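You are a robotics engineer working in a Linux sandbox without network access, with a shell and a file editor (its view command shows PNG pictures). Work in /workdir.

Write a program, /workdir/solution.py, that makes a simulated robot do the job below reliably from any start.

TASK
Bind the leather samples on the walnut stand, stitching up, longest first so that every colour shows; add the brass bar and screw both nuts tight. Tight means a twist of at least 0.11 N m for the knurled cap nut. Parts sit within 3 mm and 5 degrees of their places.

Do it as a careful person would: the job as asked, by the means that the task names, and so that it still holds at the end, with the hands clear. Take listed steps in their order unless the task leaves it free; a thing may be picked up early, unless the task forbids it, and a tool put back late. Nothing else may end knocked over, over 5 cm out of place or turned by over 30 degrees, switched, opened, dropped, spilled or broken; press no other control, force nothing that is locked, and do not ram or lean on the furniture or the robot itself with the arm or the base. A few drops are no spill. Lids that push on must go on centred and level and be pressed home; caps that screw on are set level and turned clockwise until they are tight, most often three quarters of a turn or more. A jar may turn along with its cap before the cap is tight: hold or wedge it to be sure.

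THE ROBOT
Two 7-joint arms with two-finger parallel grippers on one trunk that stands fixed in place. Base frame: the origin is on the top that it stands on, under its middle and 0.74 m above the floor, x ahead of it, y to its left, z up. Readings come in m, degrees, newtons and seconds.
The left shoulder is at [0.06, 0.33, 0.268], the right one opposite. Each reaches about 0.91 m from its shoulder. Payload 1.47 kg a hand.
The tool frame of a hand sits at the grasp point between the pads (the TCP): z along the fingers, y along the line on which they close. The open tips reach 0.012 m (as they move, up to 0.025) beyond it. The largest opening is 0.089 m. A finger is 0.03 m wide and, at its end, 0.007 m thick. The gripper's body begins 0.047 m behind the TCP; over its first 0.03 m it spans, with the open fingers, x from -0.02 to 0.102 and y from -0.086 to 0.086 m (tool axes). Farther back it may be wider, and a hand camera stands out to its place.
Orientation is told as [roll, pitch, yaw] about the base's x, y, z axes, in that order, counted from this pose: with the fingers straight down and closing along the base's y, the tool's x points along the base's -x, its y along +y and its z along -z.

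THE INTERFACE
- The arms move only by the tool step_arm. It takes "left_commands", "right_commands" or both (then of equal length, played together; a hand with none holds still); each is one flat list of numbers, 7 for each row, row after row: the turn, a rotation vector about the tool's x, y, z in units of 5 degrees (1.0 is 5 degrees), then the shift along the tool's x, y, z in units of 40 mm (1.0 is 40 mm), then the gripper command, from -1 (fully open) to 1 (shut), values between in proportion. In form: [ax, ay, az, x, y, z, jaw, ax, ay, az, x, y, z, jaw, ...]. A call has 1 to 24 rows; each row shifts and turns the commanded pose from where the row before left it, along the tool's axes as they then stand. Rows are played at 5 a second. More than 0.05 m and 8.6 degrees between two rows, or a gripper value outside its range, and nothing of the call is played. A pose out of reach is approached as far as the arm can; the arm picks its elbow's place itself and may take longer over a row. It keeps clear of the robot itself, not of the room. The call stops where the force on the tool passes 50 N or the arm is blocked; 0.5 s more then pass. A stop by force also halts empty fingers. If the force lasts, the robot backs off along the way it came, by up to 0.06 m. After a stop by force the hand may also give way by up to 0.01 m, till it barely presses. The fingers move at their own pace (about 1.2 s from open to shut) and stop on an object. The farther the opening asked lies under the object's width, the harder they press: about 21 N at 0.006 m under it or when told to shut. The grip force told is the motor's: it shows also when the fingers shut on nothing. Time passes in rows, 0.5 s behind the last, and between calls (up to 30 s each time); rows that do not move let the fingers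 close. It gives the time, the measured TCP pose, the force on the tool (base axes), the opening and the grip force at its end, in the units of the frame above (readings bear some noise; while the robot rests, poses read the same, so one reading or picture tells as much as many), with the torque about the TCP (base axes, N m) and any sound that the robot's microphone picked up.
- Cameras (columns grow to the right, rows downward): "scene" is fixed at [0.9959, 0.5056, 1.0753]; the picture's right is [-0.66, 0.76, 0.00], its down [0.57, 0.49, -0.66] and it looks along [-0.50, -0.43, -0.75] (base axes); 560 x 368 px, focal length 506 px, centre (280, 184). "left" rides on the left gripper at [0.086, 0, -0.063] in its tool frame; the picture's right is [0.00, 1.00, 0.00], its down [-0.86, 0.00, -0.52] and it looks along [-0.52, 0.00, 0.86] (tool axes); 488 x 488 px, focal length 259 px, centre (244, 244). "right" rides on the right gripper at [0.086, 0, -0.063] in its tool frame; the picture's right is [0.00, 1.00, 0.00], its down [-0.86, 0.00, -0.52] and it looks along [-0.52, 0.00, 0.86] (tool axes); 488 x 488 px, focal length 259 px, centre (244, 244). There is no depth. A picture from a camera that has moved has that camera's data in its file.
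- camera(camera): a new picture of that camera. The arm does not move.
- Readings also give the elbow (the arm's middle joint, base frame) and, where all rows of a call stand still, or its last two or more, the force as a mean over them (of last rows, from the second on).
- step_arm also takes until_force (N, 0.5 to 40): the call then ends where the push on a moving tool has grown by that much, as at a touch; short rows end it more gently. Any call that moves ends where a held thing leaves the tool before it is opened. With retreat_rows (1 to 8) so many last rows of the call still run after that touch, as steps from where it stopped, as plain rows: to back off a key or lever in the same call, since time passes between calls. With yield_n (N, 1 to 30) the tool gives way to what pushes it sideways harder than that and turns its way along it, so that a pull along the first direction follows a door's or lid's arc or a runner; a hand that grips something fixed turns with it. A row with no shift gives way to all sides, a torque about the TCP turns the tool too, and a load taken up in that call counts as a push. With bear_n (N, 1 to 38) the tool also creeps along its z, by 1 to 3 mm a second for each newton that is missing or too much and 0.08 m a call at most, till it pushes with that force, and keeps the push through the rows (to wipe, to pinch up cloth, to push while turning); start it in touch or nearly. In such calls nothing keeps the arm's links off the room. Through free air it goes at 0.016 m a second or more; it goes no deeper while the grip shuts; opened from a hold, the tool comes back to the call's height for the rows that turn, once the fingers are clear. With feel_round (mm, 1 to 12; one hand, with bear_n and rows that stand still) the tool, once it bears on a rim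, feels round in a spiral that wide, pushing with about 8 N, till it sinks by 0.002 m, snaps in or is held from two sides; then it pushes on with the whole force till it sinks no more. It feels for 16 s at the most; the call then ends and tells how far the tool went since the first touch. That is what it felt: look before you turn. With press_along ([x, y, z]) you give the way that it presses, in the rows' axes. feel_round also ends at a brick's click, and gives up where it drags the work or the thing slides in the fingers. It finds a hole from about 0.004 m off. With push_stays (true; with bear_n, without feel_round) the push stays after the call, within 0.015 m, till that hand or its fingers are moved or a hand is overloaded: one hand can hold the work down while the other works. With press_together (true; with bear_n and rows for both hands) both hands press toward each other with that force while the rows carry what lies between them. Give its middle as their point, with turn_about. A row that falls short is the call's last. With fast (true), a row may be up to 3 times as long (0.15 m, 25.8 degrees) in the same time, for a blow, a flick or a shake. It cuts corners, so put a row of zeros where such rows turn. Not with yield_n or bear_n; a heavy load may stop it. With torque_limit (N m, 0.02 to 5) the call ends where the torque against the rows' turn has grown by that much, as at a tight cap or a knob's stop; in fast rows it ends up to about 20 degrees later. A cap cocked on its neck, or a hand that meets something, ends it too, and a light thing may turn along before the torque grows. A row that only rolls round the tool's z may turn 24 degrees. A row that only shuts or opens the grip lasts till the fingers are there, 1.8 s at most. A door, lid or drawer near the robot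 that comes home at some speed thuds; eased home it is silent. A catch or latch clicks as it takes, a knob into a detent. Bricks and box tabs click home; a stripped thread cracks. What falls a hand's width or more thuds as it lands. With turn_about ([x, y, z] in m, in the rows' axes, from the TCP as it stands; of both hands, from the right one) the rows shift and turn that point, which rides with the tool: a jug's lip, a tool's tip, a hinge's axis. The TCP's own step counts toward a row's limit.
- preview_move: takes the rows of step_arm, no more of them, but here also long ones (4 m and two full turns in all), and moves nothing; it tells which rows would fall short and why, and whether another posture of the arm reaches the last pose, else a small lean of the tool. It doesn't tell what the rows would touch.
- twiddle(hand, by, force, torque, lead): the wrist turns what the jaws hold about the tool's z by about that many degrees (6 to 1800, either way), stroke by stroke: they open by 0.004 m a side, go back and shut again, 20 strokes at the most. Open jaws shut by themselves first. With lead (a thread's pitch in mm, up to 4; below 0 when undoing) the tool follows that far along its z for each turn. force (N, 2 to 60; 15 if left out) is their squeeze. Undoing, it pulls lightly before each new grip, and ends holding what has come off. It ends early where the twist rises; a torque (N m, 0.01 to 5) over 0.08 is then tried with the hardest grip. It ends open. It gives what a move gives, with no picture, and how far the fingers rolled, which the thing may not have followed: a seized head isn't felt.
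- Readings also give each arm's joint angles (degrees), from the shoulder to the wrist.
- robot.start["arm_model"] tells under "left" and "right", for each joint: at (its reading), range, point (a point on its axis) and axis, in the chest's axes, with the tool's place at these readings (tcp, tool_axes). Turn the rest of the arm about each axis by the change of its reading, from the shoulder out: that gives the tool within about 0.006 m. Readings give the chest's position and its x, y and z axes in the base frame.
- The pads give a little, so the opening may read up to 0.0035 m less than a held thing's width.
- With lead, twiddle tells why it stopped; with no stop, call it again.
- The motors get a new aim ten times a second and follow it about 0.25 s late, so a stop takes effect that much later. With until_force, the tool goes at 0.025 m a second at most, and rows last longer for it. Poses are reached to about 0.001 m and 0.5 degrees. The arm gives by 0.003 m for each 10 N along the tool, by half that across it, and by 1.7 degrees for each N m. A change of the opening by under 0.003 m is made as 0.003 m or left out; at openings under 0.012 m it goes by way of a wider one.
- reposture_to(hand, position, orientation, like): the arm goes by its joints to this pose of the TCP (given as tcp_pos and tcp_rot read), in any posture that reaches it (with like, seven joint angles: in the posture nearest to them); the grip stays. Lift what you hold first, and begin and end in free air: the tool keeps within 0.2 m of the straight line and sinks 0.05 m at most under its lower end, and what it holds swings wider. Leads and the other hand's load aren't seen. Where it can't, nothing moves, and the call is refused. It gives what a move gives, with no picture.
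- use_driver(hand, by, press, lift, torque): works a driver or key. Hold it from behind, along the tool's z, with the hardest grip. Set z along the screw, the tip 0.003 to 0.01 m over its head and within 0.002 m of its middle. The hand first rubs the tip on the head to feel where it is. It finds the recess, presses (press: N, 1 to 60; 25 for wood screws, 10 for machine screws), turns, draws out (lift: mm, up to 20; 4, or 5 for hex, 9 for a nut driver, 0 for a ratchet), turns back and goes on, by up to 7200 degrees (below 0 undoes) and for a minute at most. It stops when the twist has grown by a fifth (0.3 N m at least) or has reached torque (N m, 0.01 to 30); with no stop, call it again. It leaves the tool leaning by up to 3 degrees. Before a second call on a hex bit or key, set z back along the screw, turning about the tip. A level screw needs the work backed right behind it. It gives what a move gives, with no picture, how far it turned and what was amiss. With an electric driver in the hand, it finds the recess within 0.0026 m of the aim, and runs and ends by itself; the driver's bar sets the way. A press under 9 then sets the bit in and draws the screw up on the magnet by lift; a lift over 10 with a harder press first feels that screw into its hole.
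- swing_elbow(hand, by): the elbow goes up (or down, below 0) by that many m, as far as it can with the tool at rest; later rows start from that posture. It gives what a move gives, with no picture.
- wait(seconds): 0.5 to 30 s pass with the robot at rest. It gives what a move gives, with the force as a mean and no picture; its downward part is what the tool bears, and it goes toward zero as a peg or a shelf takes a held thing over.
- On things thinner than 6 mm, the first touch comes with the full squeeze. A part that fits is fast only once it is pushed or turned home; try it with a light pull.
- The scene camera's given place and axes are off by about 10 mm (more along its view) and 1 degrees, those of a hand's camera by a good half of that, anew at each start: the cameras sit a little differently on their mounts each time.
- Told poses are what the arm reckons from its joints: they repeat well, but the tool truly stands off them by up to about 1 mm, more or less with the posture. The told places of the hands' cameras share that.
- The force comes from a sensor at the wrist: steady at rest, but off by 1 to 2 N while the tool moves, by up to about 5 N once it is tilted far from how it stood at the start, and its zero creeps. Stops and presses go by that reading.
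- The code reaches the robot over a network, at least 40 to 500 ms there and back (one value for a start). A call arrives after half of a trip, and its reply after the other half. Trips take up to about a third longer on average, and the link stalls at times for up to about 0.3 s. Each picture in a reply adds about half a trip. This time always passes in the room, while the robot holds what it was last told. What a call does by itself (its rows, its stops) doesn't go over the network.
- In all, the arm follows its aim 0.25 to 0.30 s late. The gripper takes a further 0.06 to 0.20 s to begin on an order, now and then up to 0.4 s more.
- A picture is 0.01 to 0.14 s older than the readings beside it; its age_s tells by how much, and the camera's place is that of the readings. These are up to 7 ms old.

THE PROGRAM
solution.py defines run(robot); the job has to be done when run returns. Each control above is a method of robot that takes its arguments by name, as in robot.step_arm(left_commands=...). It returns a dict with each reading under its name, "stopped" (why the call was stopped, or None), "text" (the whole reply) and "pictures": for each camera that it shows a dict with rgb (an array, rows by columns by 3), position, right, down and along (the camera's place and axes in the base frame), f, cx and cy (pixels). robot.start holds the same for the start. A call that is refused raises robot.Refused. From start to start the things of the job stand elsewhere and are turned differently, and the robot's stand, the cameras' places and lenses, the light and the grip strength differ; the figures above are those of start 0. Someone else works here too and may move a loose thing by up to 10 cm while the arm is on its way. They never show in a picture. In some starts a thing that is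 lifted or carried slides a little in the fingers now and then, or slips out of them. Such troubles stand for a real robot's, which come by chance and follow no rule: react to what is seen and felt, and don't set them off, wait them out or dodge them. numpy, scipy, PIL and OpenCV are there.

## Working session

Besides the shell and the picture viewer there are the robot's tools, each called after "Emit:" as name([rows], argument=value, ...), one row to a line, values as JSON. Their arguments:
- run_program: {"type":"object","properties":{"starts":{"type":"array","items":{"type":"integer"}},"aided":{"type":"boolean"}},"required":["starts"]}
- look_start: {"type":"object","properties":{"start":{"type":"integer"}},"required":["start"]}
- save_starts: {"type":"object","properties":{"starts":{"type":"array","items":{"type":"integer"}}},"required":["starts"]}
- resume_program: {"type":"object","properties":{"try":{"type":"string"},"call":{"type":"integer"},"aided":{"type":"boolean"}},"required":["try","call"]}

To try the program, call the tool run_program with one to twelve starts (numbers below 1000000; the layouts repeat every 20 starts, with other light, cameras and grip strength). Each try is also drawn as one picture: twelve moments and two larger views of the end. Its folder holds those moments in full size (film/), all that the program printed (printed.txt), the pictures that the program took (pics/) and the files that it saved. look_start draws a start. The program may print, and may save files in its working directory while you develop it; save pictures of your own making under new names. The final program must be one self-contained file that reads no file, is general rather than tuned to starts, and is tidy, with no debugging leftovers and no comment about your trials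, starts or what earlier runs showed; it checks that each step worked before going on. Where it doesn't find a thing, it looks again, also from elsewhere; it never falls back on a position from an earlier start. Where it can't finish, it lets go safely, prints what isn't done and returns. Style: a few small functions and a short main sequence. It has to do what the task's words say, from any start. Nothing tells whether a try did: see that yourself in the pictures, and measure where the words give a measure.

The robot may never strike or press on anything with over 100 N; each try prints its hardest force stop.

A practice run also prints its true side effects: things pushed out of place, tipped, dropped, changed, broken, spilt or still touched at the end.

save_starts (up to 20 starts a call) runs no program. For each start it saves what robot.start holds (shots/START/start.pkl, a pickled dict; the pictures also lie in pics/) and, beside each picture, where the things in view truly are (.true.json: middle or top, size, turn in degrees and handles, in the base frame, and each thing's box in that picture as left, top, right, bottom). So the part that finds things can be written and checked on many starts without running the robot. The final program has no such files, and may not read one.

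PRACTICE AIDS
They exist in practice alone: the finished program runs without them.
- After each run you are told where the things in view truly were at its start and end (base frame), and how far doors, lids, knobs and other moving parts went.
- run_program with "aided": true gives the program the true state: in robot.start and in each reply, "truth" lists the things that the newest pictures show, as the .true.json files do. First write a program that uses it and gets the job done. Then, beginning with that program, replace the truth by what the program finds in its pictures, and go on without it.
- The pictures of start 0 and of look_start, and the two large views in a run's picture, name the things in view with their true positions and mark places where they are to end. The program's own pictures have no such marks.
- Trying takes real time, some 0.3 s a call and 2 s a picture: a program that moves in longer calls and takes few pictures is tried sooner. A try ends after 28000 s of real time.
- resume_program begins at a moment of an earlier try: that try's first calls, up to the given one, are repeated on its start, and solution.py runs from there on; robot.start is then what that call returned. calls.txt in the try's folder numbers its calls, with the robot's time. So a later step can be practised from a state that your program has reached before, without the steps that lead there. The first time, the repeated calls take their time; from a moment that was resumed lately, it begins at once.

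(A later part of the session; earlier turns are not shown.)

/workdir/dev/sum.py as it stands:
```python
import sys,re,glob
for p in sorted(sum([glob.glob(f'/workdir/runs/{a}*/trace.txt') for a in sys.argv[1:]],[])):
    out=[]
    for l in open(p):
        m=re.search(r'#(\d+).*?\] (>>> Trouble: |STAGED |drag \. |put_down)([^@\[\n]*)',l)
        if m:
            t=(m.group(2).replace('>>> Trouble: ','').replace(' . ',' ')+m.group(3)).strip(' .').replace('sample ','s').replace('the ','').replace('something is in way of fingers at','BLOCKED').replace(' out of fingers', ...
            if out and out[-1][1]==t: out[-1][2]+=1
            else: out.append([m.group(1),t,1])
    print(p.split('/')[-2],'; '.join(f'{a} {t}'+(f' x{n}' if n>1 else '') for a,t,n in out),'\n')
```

Emit:
run_program(starts=[92,93,94,95,96,97,98,99,100,104,109,110], aided=true)

```text
start 92: the program ran to its end; ended at 2305 s after 1280 calls; force stops 0; side effects: none; picture: runs/042_start92/film.png
truly, at the start (base frame, m): walnut sample stand middle [0.314, 0.044, 0.044], turned 90.0 degrees; black leather sample middle [0.228, 0.245, 0.019], turned 90.0 degrees; red leather sample middle [0.248, -0.075, 0.019], turned 85.0 degrees; blue leather sample middle [0.23, -0.238, 0.019], turned 85.0 degrees; brown leather sample middle [0.212, 0.163, 0.019], turned 90.0 degrees; green leather sample middle [0.225, -0.156, 0.019], turned 85.0 degrees; orange leather sample middle [0.389, -0.169, 0.019], turned 85.0 degrees; grey leather sample middle [0.375, 0.163, 0.019], turned 90.0 degrees; yellow leather sample middle [0.392, -0.251, 0.019], turned 85.0 degrees; pink leather sample middle [0.409, -0.088, 0.019], turned 85.0 degrees; cream leather sample middle [0.389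, 0.245, 0.019], turned 90.0 degrees; brass binding bar middle [0.25, 0.385, 0.008], turned 92.0 degrees; knurled cap nut middle [0.165, 0.028, 0.007], turned -68.0 degrees; knurled cap nut middle [0.442, 0.051, 0.007], turned 50.0 degrees; short divider middle [0.391, -0.328, 0.025], turned -180.0 degrees; short divider middle [0.391, -0.37, 0.025], turned -180.0 degrees
truly, at the end (base frame, m): walnut sample stand middle [0.313, 0.045, 0.044], turned 90.0 degrees; black leather sample middle [0.311, 0.045, 0.022], turned 90.0 degrees; red leather sample middle [0.304, 0.045, 0.026], turned 90.0 degrees; blue leather sample middle [0.299, 0.045, 0.031], turned 90.0 degrees; brown leather sample middle [0.294, 0.045, 0.036], turned 90.0 degrees; green leather sample middle [0.289, 0.044, 0.041], turned 90.0 degrees; orange leather sample middle [0.282, 0.044, 0.046], turned 90.0 degrees; grey leather sample middle [0.277, 0.044, 0.051], turned 90.0 degrees; yellow leather sample middle [0.272, 0.044, 0.056], turned 90.0 degrees; pink leather sample middle [0.267, 0.044, 0.061], turned 90.0 degrees; cream leather sample middle [0.261, 0.045, 0.066], turned 90.0 degrees; brass binding bar middle [0.248, 0.044, 0.073], turned 90.0 degrees; knurled cap nut middle [0.248, 0.062, 0.084], turned -127.0 degrees; knurled cap nut middle [0.248, 0.026, 0.084], turned -97.0 degrees; long divider middle [0.416, -0.62, 0.025], turned 90.0 degrees; letter a type middle [0.287, 0.523, 0.02], turned 90.0 degrees
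Trouble: the bar is not to be seen.
Trouble: the bar is not to be seen.
Trouble: the bar is not to be seen.
Trouble: the bar is not to be seen.
Trouble: the bar is not to be seen.
Trouble: the bar is not to be seen.
Trouble: the bar is not to be seen.
The samples are bound and both nuts are tight.

start 93: the program ran to its end; ended at 1216 s after 797 calls; force stops 0; side effects: none; picture: runs/042_start93/film.png
truly, at the start (base frame, m): walnut sample stand middle [0.32, 0.062, 0.044], turned 86.0 degrees; black leather sample middle [0.228, 0.245, 0.019], turned 90.0 degrees; red leather sample middle [0.186, -0.054, 0.019], turned 88.0 degrees; blue leather sample middle [0.175, -0.218, 0.019], turned 88.0 degrees; brown leather sample middle [0.211, 0.163, 0.019], turned 90.0 degrees; green leather sample middle [0.166, -0.136, 0.019], turned 88.0 degrees; orange leather sample middle [0.331, -0.141, 0.019], turned 88.0 degrees; grey leather sample middle [0.375, 0.163, 0.019], turned 90.0 degrees; yellow leather sample middle [0.337, -0.224, 0.019], turned 88.0 degrees; pink leather sample middle [0.347, -0.06, 0.019], turned 88.0 degrees; cream leather sample middle [0.388, 0.245, 0.019], turned 90.0 degrees; brass binding bar middle [0.201, 0.327, 0.012], turned 90.0 degrees; knurled cap nut middle [0.334, 0.239, 0.015], turned 20.0 degrees; knurled cap nut middle [0.302, 0.374, 0.007], turned -174.0 degrees; short divider middle [0.391, -0.328, 0.025], turned -180.0 degrees; short divider middle [0.391, -0.37, 0.025], turned -180.0 degrees
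truly, at the end (base frame, m): walnut sample stand middle [0.319, 0.061, 0.044], turned 87.0 degrees; black leather sample middle [0.316, 0.061, 0.022], turned 87.0 degrees; red leather sample middle [0.31, 0.061, 0.026], turned 87.0 degrees; blue leather sample middle [0.305, 0.062, 0.031], turned 87.0 degrees; brown leather sample middle [0.3, 0.061, 0.036], turned 87.0 degrees; green leather sample middle [0.295, 0.062, 0.041], turned 87.0 degrees; orange leather sample middle [0.288, 0.062, 0.046], turned 87.0 degrees; grey leather sample middle [0.283, 0.063, 0.051], turned 87.0 degrees; yellow leather sample middle [0.278, 0.063, 0.056], turned 87.0 degrees; pink leather sample middle [0.273, 0.064, 0.061], turned 87.0 degrees; cream leather sample middle [0.267, 0.064, 0.066], turned 87.0 degrees; brass binding bar middle [0.254, 0.064, 0.073], turned -93.0 degrees; knurled cap nut middle [0.253, 0.046, 0.084], turned 21.0 degrees; knurled cap nut middle [0.255, 0.082, 0.084], turned 94.0 degrees; long divider middle [0.416, -0.62, 0.025], turned 90.0 degrees; long divider stand middle [0.416, -0.62, 0.009], turned 90.0 degrees
Trouble: the fingers did not close on sample 2.
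The samples are bound and both nuts are tight.

start 94: the program ran to its end; ended at 1788 s after 1064 calls; force stops 0; side effects: none; picture: runs/042_start94/film.png
truly, at the start (base frame, m): walnut sample stand middle [0.36, 0.049, 0.044], turned -91.0 degrees; black leather sample middle [0.228, 0.245, 0.019], turned 90.0 degrees; red leather sample middle [0.248, -0.074, 0.019], turned 88.0 degrees; blue leather sample middle [0.236, -0.238, 0.019], turned 88.0 degrees; brown leather sample middle [0.211, 0.163, 0.019], turned 90.0 degrees; green leather sample middle [0.228, -0.155, 0.019], turned 88.0 degrees; orange leather sample middle [0.392, -0.161, 0.019], turned 88.0 degrees; grey leather sample middle [0.375, 0.163, 0.019], turned 90.0 degrees; yellow leather sample middle [0.399, -0.244, 0.019], turned 88.0 degrees; pink leather sample middle [0.409, -0.08, 0.019], turned 88.0 degrees; cream leather sample middle [0.388, 0.245, 0.019], turned 90.0 degrees; brass binding bar middle [0.22, 0.38, 0.008], turned 33.0 degrees; knurled cap nut middle [0.47, 0.245, 0.007], turned -143.0 degrees; knurled cap nut middle [0.017, 0.256, 0.007], turned 98.0 degrees; short divider middle [0.391, -0.328, 0.025], turned -180.0 degrees; short divider middle [0.391, -0.37, 0.025], turned -180.0 degrees
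truly, at the end (base frame, m): walnut sample stand middle [0.362, 0.051, 0.044], turned -92.0 degrees; black leather sample middle [0.364, 0.052, 0.022], turned -92.0 degrees; red leather sample middle [0.37, 0.051, 0.026], turned -92.0 degrees; blue leather sample middle [0.376, 0.051, 0.031], turned -92.0 degrees; brown leather sample middle [0.382, 0.051, 0.036], turned -92.0 degrees; green leather sample middle [0.387, 0.05, 0.041], turned -92.0 degrees; orange leather sample middle [0.392, 0.05, 0.046], turned -92.0 degrees; grey leather sample middle [0.398, 0.05, 0.051], turned -92.0 degrees; yellow leather sample middle [0.404, 0.051, 0.056], turned -92.0 degrees; pink leather sample middle [0.409, 0.049, 0.061], turned -92.0 degrees; cream leather sample middle [0.414, 0.05, 0.066], turned -92.0 degrees; brass binding bar middle [0.426, 0.049, 0.073], turned 88.0 degrees; knurled cap nut middle [0.427, 0.067, 0.084], turned 34.0 degrees; knurled cap nut middle [0.017, 0.256, 0.007], turned 98.0 degrees; long divider middle [0.416, -0.62, 0.025], turned 90.0 degrees; letter n type middle [0.287, 0.577, 0.02], turned 90.0 degrees
Trouble: the second nut is out of reach.
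Trouble: the second nut is out of reach.
Trouble: the second nut is out of reach.
Trouble: the second nut is out of reach.
Trouble: the second nut is out of reach.
Trouble: the second nut is out of reach.
Trouble: the second nut is out of reach.
Trouble: the second nut is out of reach.
Trouble: the second nut is out of reach.
Trouble: the second nut is out of reach.
Not done: the second nut

start 95: the program ran to its end; ended at 1147 s after 697 calls; force stops 0; side effects: none; picture: runs/042_start95/film.png
truly, at the start (base frame, m): walnut sample stand middle [0.263, 0.053, 0.044], turned 92.0 degrees; black leather sample middle [0.23, 0.24, 0.019], turned 93.0 degrees; red leather sample middle [0.15, -0.062, 0.019], turned 93.0 degrees; blue leather sample middle [0.153, -0.226, 0.019], turned 93.0 degrees; brown leather sample middle [0.217, 0.157, 0.019], turned 93.0 degrees; green leather sample middle [0.138, -0.145, 0.019], turned 93.0 degrees; orange leather sample middle [0.302, -0.136, 0.019], turned 93.0 degrees; grey leather sample middle [0.381, 0.165, 0.019], turned 93.0 degrees; yellow leather sample middle [0.316, -0.218, 0.019], turned 93.0 degrees; pink leather sample middle [0.312, -0.054, 0.019], turned 93.0 degrees; cream leather sample middle [0.39, 0.248, 0.019], turned 93.0 degrees; brass binding bar middle [0.458, 0.215, 0.011], turned -115.0 degrees; knurled cap nut middle [0.382, 0.317, 0.015], turned -114.0 degrees; knurled cap nut middle [0.446, 0.332, 0.015], turned 10.0 degrees; sample board middle [0.298, 0.243, 0.008], turned 93.0 degrees; short divider middle [0.391, -0.328, 0.025], turned -180.0 degrees
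truly, at the end (base frame, m): walnut sample stand middle [0.262, 0.054, 0.044], turned 91.0 degrees; black leather sample middle [0.259, 0.053, 0.022], turned 91.0 degrees; red leather sample middle [0.254, 0.054, 0.026], turned 91.0 degrees; blue leather sample middle [0.248, 0.054, 0.031], turned 91.0 degrees; brown leather sample middle [0.242, 0.053, 0.036], turned 91.0 degrees; green leather sample middle [0.237, 0.054, 0.041], turned 91.0 degrees; orange leather sample middle [0.231, 0.052, 0.046], turned 91.0 degrees; grey leather sample middle [0.227, 0.053, 0.051], turned 91.0 degrees; yellow leather sample middle [0.221, 0.053, 0.056], turned 91.0 degrees; pink leather sample middle [0.216, 0.054, 0.061], turned 92.0 degrees; cream leather sample middle [0.21, 0.053, 0.066], turned 91.0 degrees; brass binding bar middle [0.197, 0.052, 0.073], turned 91.0 degrees; knurled cap nut middle [0.197, 0.071, 0.084], turned 156.0 degrees; knurled cap nut middle [0.197, 0.035, 0.084], turned -45.0 degrees; long divider middle [0.416, -0.62, 0.025], turned 90.0 degrees; long divider stand middle [0.416, -0.62, 0.009], turned 90.0 degrees
The samples are bound and both nuts are tight.

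start 96: the program ran to its end; ended at 1413 s after 759 calls; force stops 0; side effects: none; picture: runs/042_start96/film.png
truly, at the start (base frame, m): walnut sample stand middle [0.284, 0.05, 0.044], turned 87.0 degrees; black leather sample middle [0.252, 0.24, 0.019], turned 91.0 degrees; red leather sample middle [0.25, -0.078, 0.019], turned 90.0 degrees; blue leather sample middle [0.245, -0.242, 0.019], turned 90.0 degrees; brown leather sample middle [0.237, 0.158, 0.019], turned 91.0 degrees; green leather sample middle [0.234, -0.16, 0.019], turned 90.0 degrees; orange leather sample middle [0.398, -0.159, 0.019], turned 90.0 degrees; grey leather sample middle [0.401, 0.162, 0.019], turned 91.0 degrees; yellow leather sample middle [0.408, -0.241, 0.019], turned 90.0 degrees; pink leather sample middle [0.411, -0.077, 0.019], turned 90.0 degrees; cream leather sample middle [0.412, 0.244, 0.019], turned 91.0 degrees; brass binding bar middle [0.103, 0.097, 0.004], turned 170.0 degrees; knurled cap nut middle [0.101, 0.035, 0.007], turned -100.0 degrees; knurled cap nut middle [0.423, 0.013, 0.007], turned 174.0 degrees; short divider middle [0.391, -0.328, 0.025], turned -180.0 degrees; short divider middle [0.391, -0.37, 0.025], turned -180.0 degrees
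truly, at the end (base frame, m): walnut sample stand middle [0.282, 0.048, 0.044], turned 87.0 degrees; black leather sample middle [0.279, 0.049, 0.022], turned 87.0 degrees; red leather sample middle [0.274, 0.049, 0.026], turned 87.0 degrees; blue leather sample middle [0.269, 0.05, 0.031], turned 88.0 degrees; brown leather sample middle [0.263, 0.051, 0.036], turned 89.0 degrees; green leather sample middle [0.258, 0.049, 0.041], turned 87.0 degrees; orange leather sample middle [0.252, 0.049, 0.046], turned 87.0 degrees; grey leather sample middle [0.246, 0.051, 0.051], turned 87.0 degrees; yellow leather sample middle [0.241, 0.05, 0.056], turned 87.0 degrees; pink leather sample middle [0.236, 0.05, 0.061], turned 88.0 degrees; cream leather sample middle [0.229, 0.052, 0.066], turned 87.0 degrees; brass binding bar middle [0.218, 0.052, 0.073], turned -93.0 degrees; knurled cap nut middle [0.218, 0.069, 0.084], turned 12.0 degrees; long divider middle [0.416, -0.62, 0.025], turned 90.0 degrees; long divider stand middle [0.416, -0.62, 0.009], turned 90.0 degrees; walnut shoe-care box middle [0.27, -0.62, 0.022], turned 90.0 degrees
Trouble: sample 4 slipped out of the fingers.
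The samples are bound and both nuts are tight.

start 97: the program ran to its end; ended at 1288 s after 744 calls; force stops 0; side effects: none; picture: runs/042_start97/film.png
truly, at the start (base frame, m): walnut sample stand middle [0.272, 0.057, 0.044], turned -93.0 degrees; black leather sample middle [0.231, 0.244, 0.019], turned 89.0 degrees; red leather sample middle [0.233, -0.066, 0.019], turned 87.0 degrees; blue leather sample middle [0.22, -0.229, 0.019], turned 87.0 degrees; brown leather sample middle [0.213, 0.162, 0.019], turned 89.0 degrees; green leather sample middle [0.213, -0.147, 0.019], turned 87.0 degrees; orange leather sample middle [0.377, -0.155, 0.019], turned 87.0 degrees; grey leather sample middle [0.377, 0.16, 0.019], turned 89.0 degrees; yellow leather sample middle [0.382, -0.237, 0.019], turned 87.0 degrees; pink leather sample middle [0.394, -0.073, 0.019], turned 87.0 degrees; cream leather sample middle [0.391, 0.242, 0.019], turned 89.0 degrees; brass binding bar middle [0.371, 0.375, 0.009], turned -151.0 degrees; knurled cap nut middle [0.215, 0.317, 0.015], turned -1.0 degrees; knurled cap nut middle [0.408, 0.009, 0.007], turned 6.0 degrees; short divider middle [0.391, -0.328, 0.025], turned -180.0 degrees; short divider middle [0.391, -0.37, 0.025], turned -180.0 degrees
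truly, at the end (base frame, m): walnut sample stand middle [0.272, 0.056, 0.044], turned -94.0 degrees; black leather sample middle [0.275, 0.056, 0.022], turned -93.0 degrees; red leather sample middle [0.281, 0.055, 0.026], turned -93.0 degrees; blue leather sample middle [0.286, 0.055, 0.031], turned -93.0 degrees; brown leather sample middle [0.291, 0.054, 0.036], turned -93.0 degrees; green leather sample middle [0.297, 0.054, 0.041], turned -94.0 degrees; orange leather sample middle [0.303, 0.054, 0.046], turned -93.0 degrees; grey leather sample middle [0.308, 0.053, 0.051], turned -93.0 degrees; yellow leather sample middle [0.314, 0.054, 0.056], turned -93.0 degrees; pink leather sample middle [0.319, 0.053, 0.061], turned -93.0 degrees; cream leather sample middle [0.324, 0.052, 0.066], turned -93.0 degrees; brass binding bar middle [0.336, 0.052, 0.073], turned 86.0 degrees; knurled cap nut middle [0.336, 0.034, 0.084], turned -128.0 degrees; knurled cap nut middle [0.338, 0.07, 0.084], turned -147.0 degrees; long divider middle [0.416, -0.62, 0.025], turned 90.0 degrees; letter n type middle [0.287, 0.577, 0.02], turned 90.0 degrees
The samples are bound and both nuts are tight.

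start 98: the program ran to its end; ended at 1517 s after 835 calls; force stops 0; side effects: none; picture: runs/042_start98/film.png
truly, at the start (base frame, m): walnut sample stand middle [0.244, 0.05, 0.044], turned 94.0 degrees; black leather sample middle [0.231, 0.25, 0.019], turned 89.0 degrees; red leather sample middle [0.245, -0.063, 0.019], turned 90.0 degrees; blue leather sample middle [0.24, -0.227, 0.019], turned 90.0 degrees; brown leather sample middle [0.212, 0.168, 0.019], turned 89.0 degrees; green leather sample middle [0.229, -0.145, 0.019], turned 90.0 degrees; orange leather sample middle [0.393, -0.145, 0.019], turned 90.0 degrees; grey leather sample middle [0.376, 0.165, 0.019], turned 89.0 degrees; yellow leather sample middle [0.402, -0.227, 0.019], turned 90.0 degrees; pink leather sample middle [0.407, -0.063, 0.019], turned 90.0 degrees; cream leather sample middle [0.391, 0.246, 0.019], turned 89.0 degrees; brass binding bar middle [0.263, 0.352, 0.012], turned -160.0 degrees; knurled cap nut middle [0.164, 0.316, 0.015], turned -135.0 degrees; knurled cap nut middle [0.1, 0.239, 0.007], turned -146.0 degrees; short divider middle [0.391, -0.328, 0.025], turned -180.0 degrees; short divider middle [0.391, -0.37, 0.025], turned -180.0 degrees
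truly, at the end (base frame, m): walnut sample stand middle [0.243, 0.05, 0.044], turned 94.0 degrees; black leather sample middle [0.241, 0.049, 0.022], turned 94.0 degrees; red leather sample middle [0.234, 0.049, 0.026], turned 94.0 degrees; blue leather sample middle [0.229, 0.049, 0.031], turned 94.0 degrees; brown leather sample middle [0.223, 0.049, 0.036], turned 94.0 degrees; green leather sample middle [0.218, 0.047, 0.041], turned 94.0 degrees; orange leather sample middle [0.212, 0.047, 0.046], turned 94.0 degrees; grey leather sample middle [0.207, 0.047, 0.051], turned 94.0 degrees; yellow leather sample middle [0.202, 0.046, 0.056], turned 94.0 degrees; pink leather sample middle [0.196, 0.047, 0.061], turned 94.0 degrees; cream leather sample middle [0.191, 0.046, 0.066], turned 94.0 degrees; brass binding bar middle [0.178, 0.045, 0.073], turned -86.0 degrees; knurled cap nut middle [0.179, 0.027, 0.084], turned 48.0 degrees; knurled cap nut middle [0.177, 0.063, 0.084], turned 96.0 degrees; long divider middle [0.416, -0.62, 0.025], turned 90.0 degrees; letter a type middle [0.287, 0.523, 0.02], turned 90.0 degrees
Trouble: the bar is not to be seen.
The samples are bound and both nuts are tight.

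start 99: the program ran to its end; ended at 2155 s after 1285 calls; force stops 0; side effects: none; picture: runs/042_start99/film.png
truly, at the start (base frame, m): walnut sample stand middle [0.305, 0.055, 0.044], turned 86.0 degrees; black leather sample middle [0.228, 0.245, 0.019], turned 90.0 degrees; red leather sample middle [0.219, -0.072, 0.019], turned 95.0 degrees; blue leather sample middle [0.229, -0.236, 0.019], turned 95.0 degrees; brown leather sample middle [0.211, 0.163, 0.019], turned 90.0 degrees; green leather sample middle [0.21, -0.155, 0.019], turned 95.0 degrees; orange leather sample middle [0.374, -0.14, 0.019], turned 95.0 degrees; grey leather sample middle [0.375, 0.163, 0.019], turned 90.0 degrees; yellow leather sample middle [0.39, -0.221, 0.019], turned 95.0 degrees; pink leather sample middle [0.38, -0.058, 0.019], turned 95.0 degrees; cream leather sample middle [0.388, 0.245, 0.019], turned 90.0 degrees; brass binding bar middle [0.456, 0.331, 0.011], turned -179.0 degrees; knurled cap nut middle [0.054, 0.087, 0.007], turned -67.0 degrees; knurled cap nut middle [0.461, 0.253, 0.011], turned -104.0 degrees; short divider middle [0.391, -0.328, 0.025], turned -180.0 degrees; short divider middle [0.391, -0.37, 0.025], turned -180.0 degrees
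truly, at the end (base frame, m): walnut sample stand middle [0.305, 0.056, 0.044], turned 87.0 degrees; black leather sample middle [0.302, 0.058, 0.022], turned 89.0 degrees; red leather sample middle [0.296, 0.058, 0.026], turned 89.0 degrees; blue leather sample middle [0.291, 0.058, 0.031], turned 89.0 degrees; brown leather sample middle [0.285, 0.059, 0.036], turned 89.0 degrees; green leather sample middle [0.28, 0.058, 0.041], turned 88.0 degrees; orange leather sample middle [0.274, 0.057, 0.046], turned 87.0 degrees; grey leather sample middle [0.268, 0.058, 0.051], turned 87.0 degrees; yellow leather sample middle [0.263, 0.057, 0.056], turned 85.0 degrees; pink leather sample middle [0.258, 0.059, 0.061], turned 86.0 degrees; cream leather sample middle [0.253, 0.059, 0.066], turned 87.0 degrees; brass binding bar middle [0.24, 0.059, 0.073], turned 86.0 degrees; knurled cap nut middle [0.241, 0.077, 0.084], turned -173.0 degrees; knurled cap nut middle [0.239, 0.041, 0.084], turned 53.0 degrees; long divider middle [0.416, -0.62, 0.025], turned 90.0 degrees; letter n type middle [0.287, 0.577, 0.02], turned 90.0 degrees
Trouble: sample 3 slipped out of the fingers.
Trouble: sample 6 slipped out of the fingers.
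Trouble: the fingers did not close on sample 6.
Trouble: the first nut slipped out of the fingers.
The samples are bound and both nuts are tight.

start 100: the program ran to its end; ended at 1187 s after 764 calls; force stops 0; side effects: none; picture: runs/042_start100/film.png
truly, at the start (base frame, m): walnut sample stand middle [0.293, 0.058, 0.044], turned 94.0 degrees; black leather sample middle [0.254, 0.242, 0.019], turned 91.0 degrees; red leather sample middle [0.253, -0.066, 0.019], turned 86.0 degrees; blue leather sample middle [0.235, -0.229, 0.019], turned 86.0 degrees; brown leather sample middle [0.238, 0.16, 0.019], turned 91.0 degrees; green leather sample middle [0.23, -0.146, 0.019], turned 86.0 degrees; orange leather sample middle [0.394, -0.159, 0.019], turned 86.0 degrees; grey leather sample middle [0.401, 0.162, 0.019], turned 91.0 degrees; yellow leather sample middle [0.397, -0.241, 0.019], turned 86.0 degrees; pink leather sample middle [0.414, -0.078, 0.019], turned 86.0 degrees; cream leather sample middle [0.414, 0.244, 0.019], turned 91.0 degrees; brass binding bar middle [0.095, 0.075, 0.004], turned 69.0 degrees; knurled cap nut middle [0.445, 0.375, 0.009], turned 2.0 degrees; knurled cap nut middle [0.389, 0.367, 0.009], turned 173.0 degrees; sample board middle [0.322, 0.243, 0.008], turned 91.0 degrees; short divider middle [0.391, -0.328, 0.025], turned -180.0 degrees
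truly, at the end (base frame, m): walnut sample stand middle [0.294, 0.058, 0.044], turned 94.0 degrees; black leather sample middle [0.291, 0.057, 0.022], turned 94.0 degrees; red leather sample middle [0.285, 0.057, 0.026], turned 94.0 degrees; blue leather sample middle [0.28, 0.057, 0.031], turned 94.0 degrees; brown leather sample middle [0.275, 0.057, 0.036], turned 94.0 degrees; green leather sample middle [0.27, 0.057, 0.041], turned 94.0 degrees; orange leather sample middle [0.264, 0.056, 0.046], turned 94.0 degrees; grey leather sample middle [0.258, 0.056, 0.051], turned 94.0 degrees; yellow leather sample middle [0.253, 0.056, 0.056], turned 94.0 degrees; pink leather sample middle [0.248, 0.055, 0.061], turned 94.0 degrees; cream leather sample middle [0.243, 0.054, 0.066], turned 93.0 degrees; brass binding bar middle [0.23, 0.053, 0.073], turned 94.0 degrees; knurled cap nut middle [0.231, 0.036, 0.084], turned -20.0 degrees; knurled cap nut middle [0.228, 0.071, 0.084], turned 14.0 degrees; long divider middle [0.416, -0.62, 0.025], turned 90.0 degrees; letter a type middle [0.287, 0.523, 0.02], turned 90.0 degrees
The samples are bound and both nuts are tight.

start 104: the program ran to its end; ended at 1747 s after 1061 calls; force stops 0; side effects: none; picture: runs/042_start104/film.png
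truly, at the start (base frame, m): walnut sample stand middle [0.231, 0.046, 0.044], turned 93.0 degrees; black leather sample middle [0.24, 0.234, 0.019], turned 91.0 degrees; red leather sample middle [0.185, -0.081, 0.019], turned 91.0 degrees; blue leather sample middle [0.184, -0.245, 0.019], turned 91.0 degrees; brown leather sample middle [0.224, 0.152, 0.019], turned 91.0 degrees; green leather sample middle [0.171, -0.163, 0.019], turned 91.0 degrees; orange leather sample middle [0.336, -0.159, 0.019], turned 91.0 degrees; grey leather sample middle [0.388, 0.153, 0.019], turned 91.0 degrees; yellow leather sample middle [0.347, -0.241, 0.019], turned 91.0 degrees; pink leather sample middle [0.347, -0.077, 0.019], turned 91.0 degrees; cream leather sample middle [0.401, 0.235, 0.019], turned 91.0 degrees; brass binding bar middle [0.453, 0.318, 0.012], turned 75.0 degrees; knurled cap nut middle [0.164, 0.325, 0.015], turned -30.0 degrees; knurled cap nut middle [0.328, 0.367, 0.007], turned 134.0 degrees; short divider middle [0.391, -0.328, 0.025], turned -180.0 degrees; short divider middle [0.391, -0.37, 0.025], turned -180.0 degrees
truly, at the end (base frame, m): walnut sample stand middle [0.233, 0.048, 0.044], turned 91.0 degrees; black leather sample middle [0.23, 0.047, 0.022], turned 91.0 degrees; red leather sample middle [0.225, 0.045, 0.026], turned 89.0 degrees; blue leather sample middle [0.219, 0.048, 0.031], turned 91.0 degrees; brown leather sample middle [0.214, 0.048, 0.036], turned 91.0 degrees; green leather sample middle [0.209, 0.046, 0.041], turned 91.0 degrees; orange leather sample middle [0.203, 0.047, 0.046], turned 91.0 degrees; grey leather sample middle [0.197, 0.047, 0.051], turned 91.0 degrees; yellow leather sample middle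 [0.192, 0.047, 0.056], turned 91.0 degrees; pink leather sample middle [0.187, 0.047, 0.061], turned 91.0 degrees; cream leather sample middle [0.182, 0.046, 0.066], turned 91.0 degrees; brass binding bar middle [0.169, 0.047, 0.073], turned -89.0 degrees; knurled cap nut middle [0.168, 0.065, 0.084], turned -43.0 degrees; knurled cap nut middle [0.169, 0.029, 0.084], turned 138.0 degrees; long divider middle [0.416, -0.62, 0.025], turned 90.0 degrees; letter a type middle [0.287, 0.523, 0.02], turned 90.0 degrees
Trouble: sample 2 slipped out of the fingers.
Trouble: sample 5 slipped out of the fingers.
Trouble: the second nut slipped out of the fingers.
The samples are bound and both nuts are tight.

start 109: the program ran to its end; ended at 1446 s after 897 calls; force stops 0; side effects: none; picture: runs/042_start109/film.png
truly, at the start (base frame, m): walnut sample stand middle [0.312, 0.046, 0.044], turned 91.0 degrees; black leather sample middle [0.228, 0.245, 0.019], turned 90.0 degrees; red leather sample middle [0.177, -0.076, 0.019], turned 92.0 degrees; blue leather sample middle [0.178, -0.24, 0.019], turned 92.0 degrees; brown leather sample middle [0.211, 0.163, 0.019], turned 90.0 degrees; green leather sample middle [0.164, -0.158, 0.019], turned 92.0 degrees; orange leather sample middle [0.328, -0.152, 0.019], turned 92.0 degrees; grey leather sample middle [0.375, 0.163, 0.019], turned 90.0 degrees; yellow leather sample middle [0.34, -0.234, 0.019], turned 92.0 degrees; pink leather sample middle [0.339, -0.07, 0.019], turned 92.0 degrees; cream leather sample middle [0.388, 0.245, 0.019], turned 90.0 degrees; brass binding bar middle [0.174, 0.363, 0.011], turned 168.0 degrees; knurled cap nut middle [0.47, 0.244, 0.007], turned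 -68.0 degrees; knurled cap nut middle [0.48, 0.2, 0.007], turned -19.0 degrees; red dauber middle [0.281, -0.33, 0.058], turned 90.0 degrees; short divider middle [0.391, -0.328, 0.025], turned -180.0 degrees
truly, at the end (base frame, m): walnut sample stand middle [0.31, 0.042, 0.044], turned 93.0 degrees; black leather sample middle [0.307, 0.042, 0.022], turned 94.0 degrees; red leather sample middle [0.301, 0.041, 0.026], turned 93.0 degrees; blue leather sample middle [0.296, 0.041, 0.031], turned 93.0 degrees; brown leather sample middle [0.291, 0.042, 0.036], turned 93.0 degrees; green leather sample middle [0.285, 0.041, 0.041], turned 93.0 degrees; orange leather sample middle [0.279, 0.04, 0.046], turned 93.0 degrees; grey leather sample middle [0.275, 0.04, 0.051], turned 93.0 degrees; yellow leather sample middle [0.269, 0.04, 0.056], turned 93.0 degrees; pink leather sample middle [0.264, 0.04, 0.061], turned 93.0 degrees; cream leather sample middle [0.258, 0.04, 0.066], turned 93.0 degrees; brass binding bar middle [0.245, 0.038, 0.073], turned -87.0 degrees; knurled cap nut middle [0.244, 0.056, 0.084], turned -67.0 degrees; knurled cap nut middle [0.246, 0.021, 0.084], turned -14.0 degrees; long divider middle [0.416, -0.62, 0.025], turned 90.0 degrees; long divider stand middle [0.416, -0.62, 0.009], turned 90.0 degrees
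The samples are bound and both nuts are tight.

start 110: the program ran to its end; ended at 1341 s after 774 calls; force stops 0; side effects: none; picture: runs/042_start110/film.png
truly, at the start (base frame, m): walnut sample stand middle [0.302, 0.06, 0.044], turned 89.0 degrees; black leather sample middle [0.252, 0.242, 0.019], turned 91.0 degrees; red leather sample middle [0.217, -0.08, 0.019], turned 90.0 degrees; blue leather sample middle [0.211, -0.244, 0.019], turned 90.0 degrees; brown leather sample middle [0.237, 0.16, 0.019], turned 91.0 degrees; green leather sample middle [0.2, -0.162, 0.019], turned 90.0 degrees; orange leather sample middle [0.365, -0.162, 0.019], turned 90.0 degrees; grey leather sample middle [0.401, 0.163, 0.019], turned 91.0 degrees; yellow leather sample middle [0.374, -0.244, 0.019], turned 90.0 degrees; pink leather sample middle [0.379, -0.081, 0.019], turned 90.0 degrees; cream leather sample middle [0.413, 0.245, 0.019], turned 91.0 degrees; brass binding bar middle [0.176, 0.319, 0.012], turned 152.0 degrees; knurled cap nut middle [0.092, 0.057, 0.007], turned -71.0 degrees; knurled cap nut middle [0.436, 0.375, 0.009], turned 179.0 degrees; short divider middle [0.391, -0.328, 0.025], turned -180.0 degrees; red dauber middle [0.281, -0.33, 0.058], turned 90.0 degrees
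truly, at the end (base frame, m): walnut sample stand middle [0.302, 0.06, 0.044], turned 89.0 degrees; black leather sample middle [0.298, 0.06, 0.022], turned 89.0 degrees; red leather sample middle [0.293, 0.06, 0.026], turned 89.0 degrees; blue leather sample middle [0.288, 0.061, 0.031], turned 89.0 degrees; brown leather sample middle [0.283, 0.062, 0.036], turned 89.0 degrees; green leather sample middle [0.276, 0.061, 0.041], turned 89.0 degrees; orange leather sample middle [0.271, 0.061, 0.046], turned 89.0 degrees; grey leather sample middle [0.265, 0.06, 0.051], turned 89.0 degrees; yellow leather sample middle [0.26, 0.061, 0.056], turned 89.0 degrees; pink leather sample middle [0.254, 0.061, 0.061], turned 89.0 degrees; cream leather sample middle [0.25, 0.061, 0.066], turned 89.0 degrees; brass binding bar middle [0.237, 0.062, 0.073], turned -91.0 degrees; knurled cap nut middle [0.237, 0.08, 0.084], turned -78.0 degrees; knurled cap nut middle [0.236, 0.044, 0.084], turned 96.0 degrees; long divider middle [0.416, -0.62, 0.025], turned 90.0 degrees; letter n type middle [0.287, 0.577, 0.02], turned 90.0 degrees
The samples are bound and both nuts are tight.
```

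```bash
cd /workdir && python dev/sum.py 042; grep -E "spot box|fit_bar|look_round \.|>>>|sample [0-9]+$" runs/042_start92/trace.txt | sed -E 's/^\[ *[0-9.]+ (#[0-9]+) cpu *[0-9]+\] */\1 /; s/\.[0-9]+([] ])/\1/g' | cut -c1-110 | head -40; echo; grep -E "spot box|fit_bar|look_round \.|>>>" runs/042_start98/trace.txt | sed -E 's/^\[ *[0-9.]+ (#[0-9]+) cpu *[0-9]+\] */\1 /' | cut -c1-110 | head -14
```

```text
042_start100 375 put_down x3 

042_start104 122 s2 slipped; 176 put_down; 259 s5 slipped; 311 drag s5 x2; 408 put_down x3; 818 second nut slipped; 878 put_down x2 

042_start109 134 put_down; 386 drag bar x2; 537 put_down x2 

042_start110 386 put_down x3 

042_start92 392 bar is not to be seen x7; 948 put_down 

042_start93 104 fingers did not close on s2; 180 put_down x3 

042_start94 411 put_down x2; 645 drag second nut; 645 second nut is out of reach; 689 drag second nut; 689 second nut is out of reach; 732 drag second nut; 732 second nut is out of reach; 775 drag second nut; 775 second nut is out of reach; 833 drag second nut; 833 second nut is out of reach; 879 drag second nut; 879 second nut is out of reach; 923 drag second nut; 923 second nut is out of reach; 966 drag second nut; 966 second nut is out of reach; 1011 drag second nut; 1011 second nut is out of reach; 1055 drag second nut; 1055 second nut is out of reach 

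042_start95 137 put_down 

042_start96 180 s4 slipped; 605 put_down 

042_start97 589 put_down 

042_start98 408 bar is not to be seen; 512 put_down x2 

042_start99 136 s3 slipped; 186 drag s3 x4; 462 s6 slipped; 520 fingers did not close on s6; 578 drag s6; 633 put_down x2; 884 first nut slipped; 952 put_down x2 

#63 spot box [442 52 6 | 0 -0 100][9 7 9.  ]
#63 spot box [248 386 6 | 0 -0 91][26 10  9.  ]
#63 spot box [164 28 6 | 0 -0 10][9 7 9.  ]
#72 pick_up -> True sample 1
#72 thread . sample 1
#89 shows_in_place -> True sample 1
#104 pick_up -> True sample 2
#104 thread . sample 2
#121 shows_in_place -> True sample 2
#131 pick_up -> True sample 3
#131 thread . sample 3
#148 shows_in_place -> True sample 3
#164 pick_up -> True sample 4
#164 thread . sample 4
#181 shows_in_place -> True sample 4
#197 pick_up -> True sample 5
#197 thread . sample 5
#214 shows_in_place -> True sample 5
#224 pick_up -> True sample 6
#224 thread . sample 6
#242 shows_in_place -> True sample 6
#252 pick_up -> True sample 7
#252 thread . sample 7
#269 shows_in_place -> True sample 7
#279 pick_up -> True sample 8
#279 thread . sample 8
#296 shows_in_place -> True sample 8
#306 pick_up -> True sample 9
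#306 thread . sample 9
#323 shows_in_place -> True sample 9
#339 pick_up -> True sample 10
#339 thread . sample 10
#356 shows_in_place -> True sample 10
#356 look_round . [0 0 0] 0.054
#368 fit_bar -> [0]
#368 look_round . [0 0 0] 0.054
#380 fit_bar -> [0]
#380 look_round . [0 0 0] 0.054
#392 fit_bar -> [0]
#392 >>> Trouble: the bar is not to be seen.

#71 spot box [262.2 349.4 14.0 | 0.0 -0.0 19.1][26.16 12.61  9.  ]
#71 spot box [164.0 314.7 14.0 | 0.0 -0.0 144.9][12.18  8.68  9.  ]
#71 spot box [99.7 239.0 6.0 | 0.0 -0.0 150.2][10.78  7.22  9.  ]
#368 look_round . [0.262 0.349 0.014] 0.054
#386 fit_bar -> [0]
#386 look_round . [0.164 0.315 0.014] 0.054
#397 fit_bar -> [0]
#397 look_round . [0.1   0.239 0.006] 0.054
#408 fit_bar -> [0]
#408 >>> Trouble: the bar is not to be seen.
#448 spot box [335.0 295.7 14.0 | 0.0 -0.0 13.3][26.05 12.41  9.  ]
#448 spot box [261.0 41.6 55.0 | 0.0 -0.0 92.7][24.6   6.72  9.  ]
#448 spot box [236.6 46.2 65.0 | 0.0 -0.0 92.8][26.85  6.03  9.  ]
#448 spot box [163.6 315.1 14.0 | 0.0 -0.0 144.7][12.23  8.72  9.  ]
```

```bash
cd /workdir && ls dev; for r in 022 023 024 030; do echo == $r; ls runs/${r}_start14; head -c 700 runs/${r}_start14/printed.txt; echo; done
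```

```text
a_geom.py
b_shapes.py
base0.py
c_view.py
cal.pkl
calls.py
d_arm.py
dist.py
drops.py
dstate.py
e1.py
e2.py
e3.py
e4.py
e5.py
e6.py
e7.py
fing.py
fset.py
geo.py
geo2.py
geo3.py
geo4.py
hist.py
iktest.py
kin.py
load.py
log.py
m_left.npy
m_right.npy
s1.py
s2.py
sload.py
sset.py
st.py
st_038_start60.py
st_038_start69.py
st_038_start72.py
state.py
stats.py
sum.py
surveys.py
trace.py
v0.py
x1.py
x10.py
x11.py
x12.py
x13.py
x2.py
x3.py
x4.py
x5.py
x6.py
x7.py
x8.py
x9.py
== 022
calls.txt
film.png
log.pkl
printed.txt
solution.py
trace.txt

== 023
calls.txt
film.png
log.pkl
printed.txt
solution.py
trace.txt

== 024
calls.txt
film.png
log.pkl
printed.txt
solution.py
trace.txt

== 030
calls.txt
film.png
log.pkl
map.pkl
printed.txt
solution.py
trace.txt
```

```bash
cd /workdir; ls; wc -l src/*.py; ls runs | tail -30
```

```text
dev
m.png
m2.png
mk.sh
pics
runs
shots
solution.py
src
src_v1
src_v2
src_v3
src_v4
src_v5
src_v6
src_v7
start0
tab.py
tr.sh
trf.sh
  164 src/a_geom.py
   75 src/b_shapes.py
  122 src/c_view.py
  230 src/d_arm.py
  152 src/e_find.py
  107 src/f_brass.py
  145 src/g_parts.py
  228 src/h_bench.py
  428 src/i_job.py
 1651 total
040_start80
040_start81
040_start82
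040_start83
040_start84
040_start85
040_start86
040_start87
040_start88
040_start89
040_start90
040_start91
041_start80
041_start82
041_start85
041_start87
041_start89
041_start91
042_start100
042_start104
042_start109
042_start110
042_start92
042_start93
042_start94
042_start95
042_start96
042_start97
042_start98
042_start99
```

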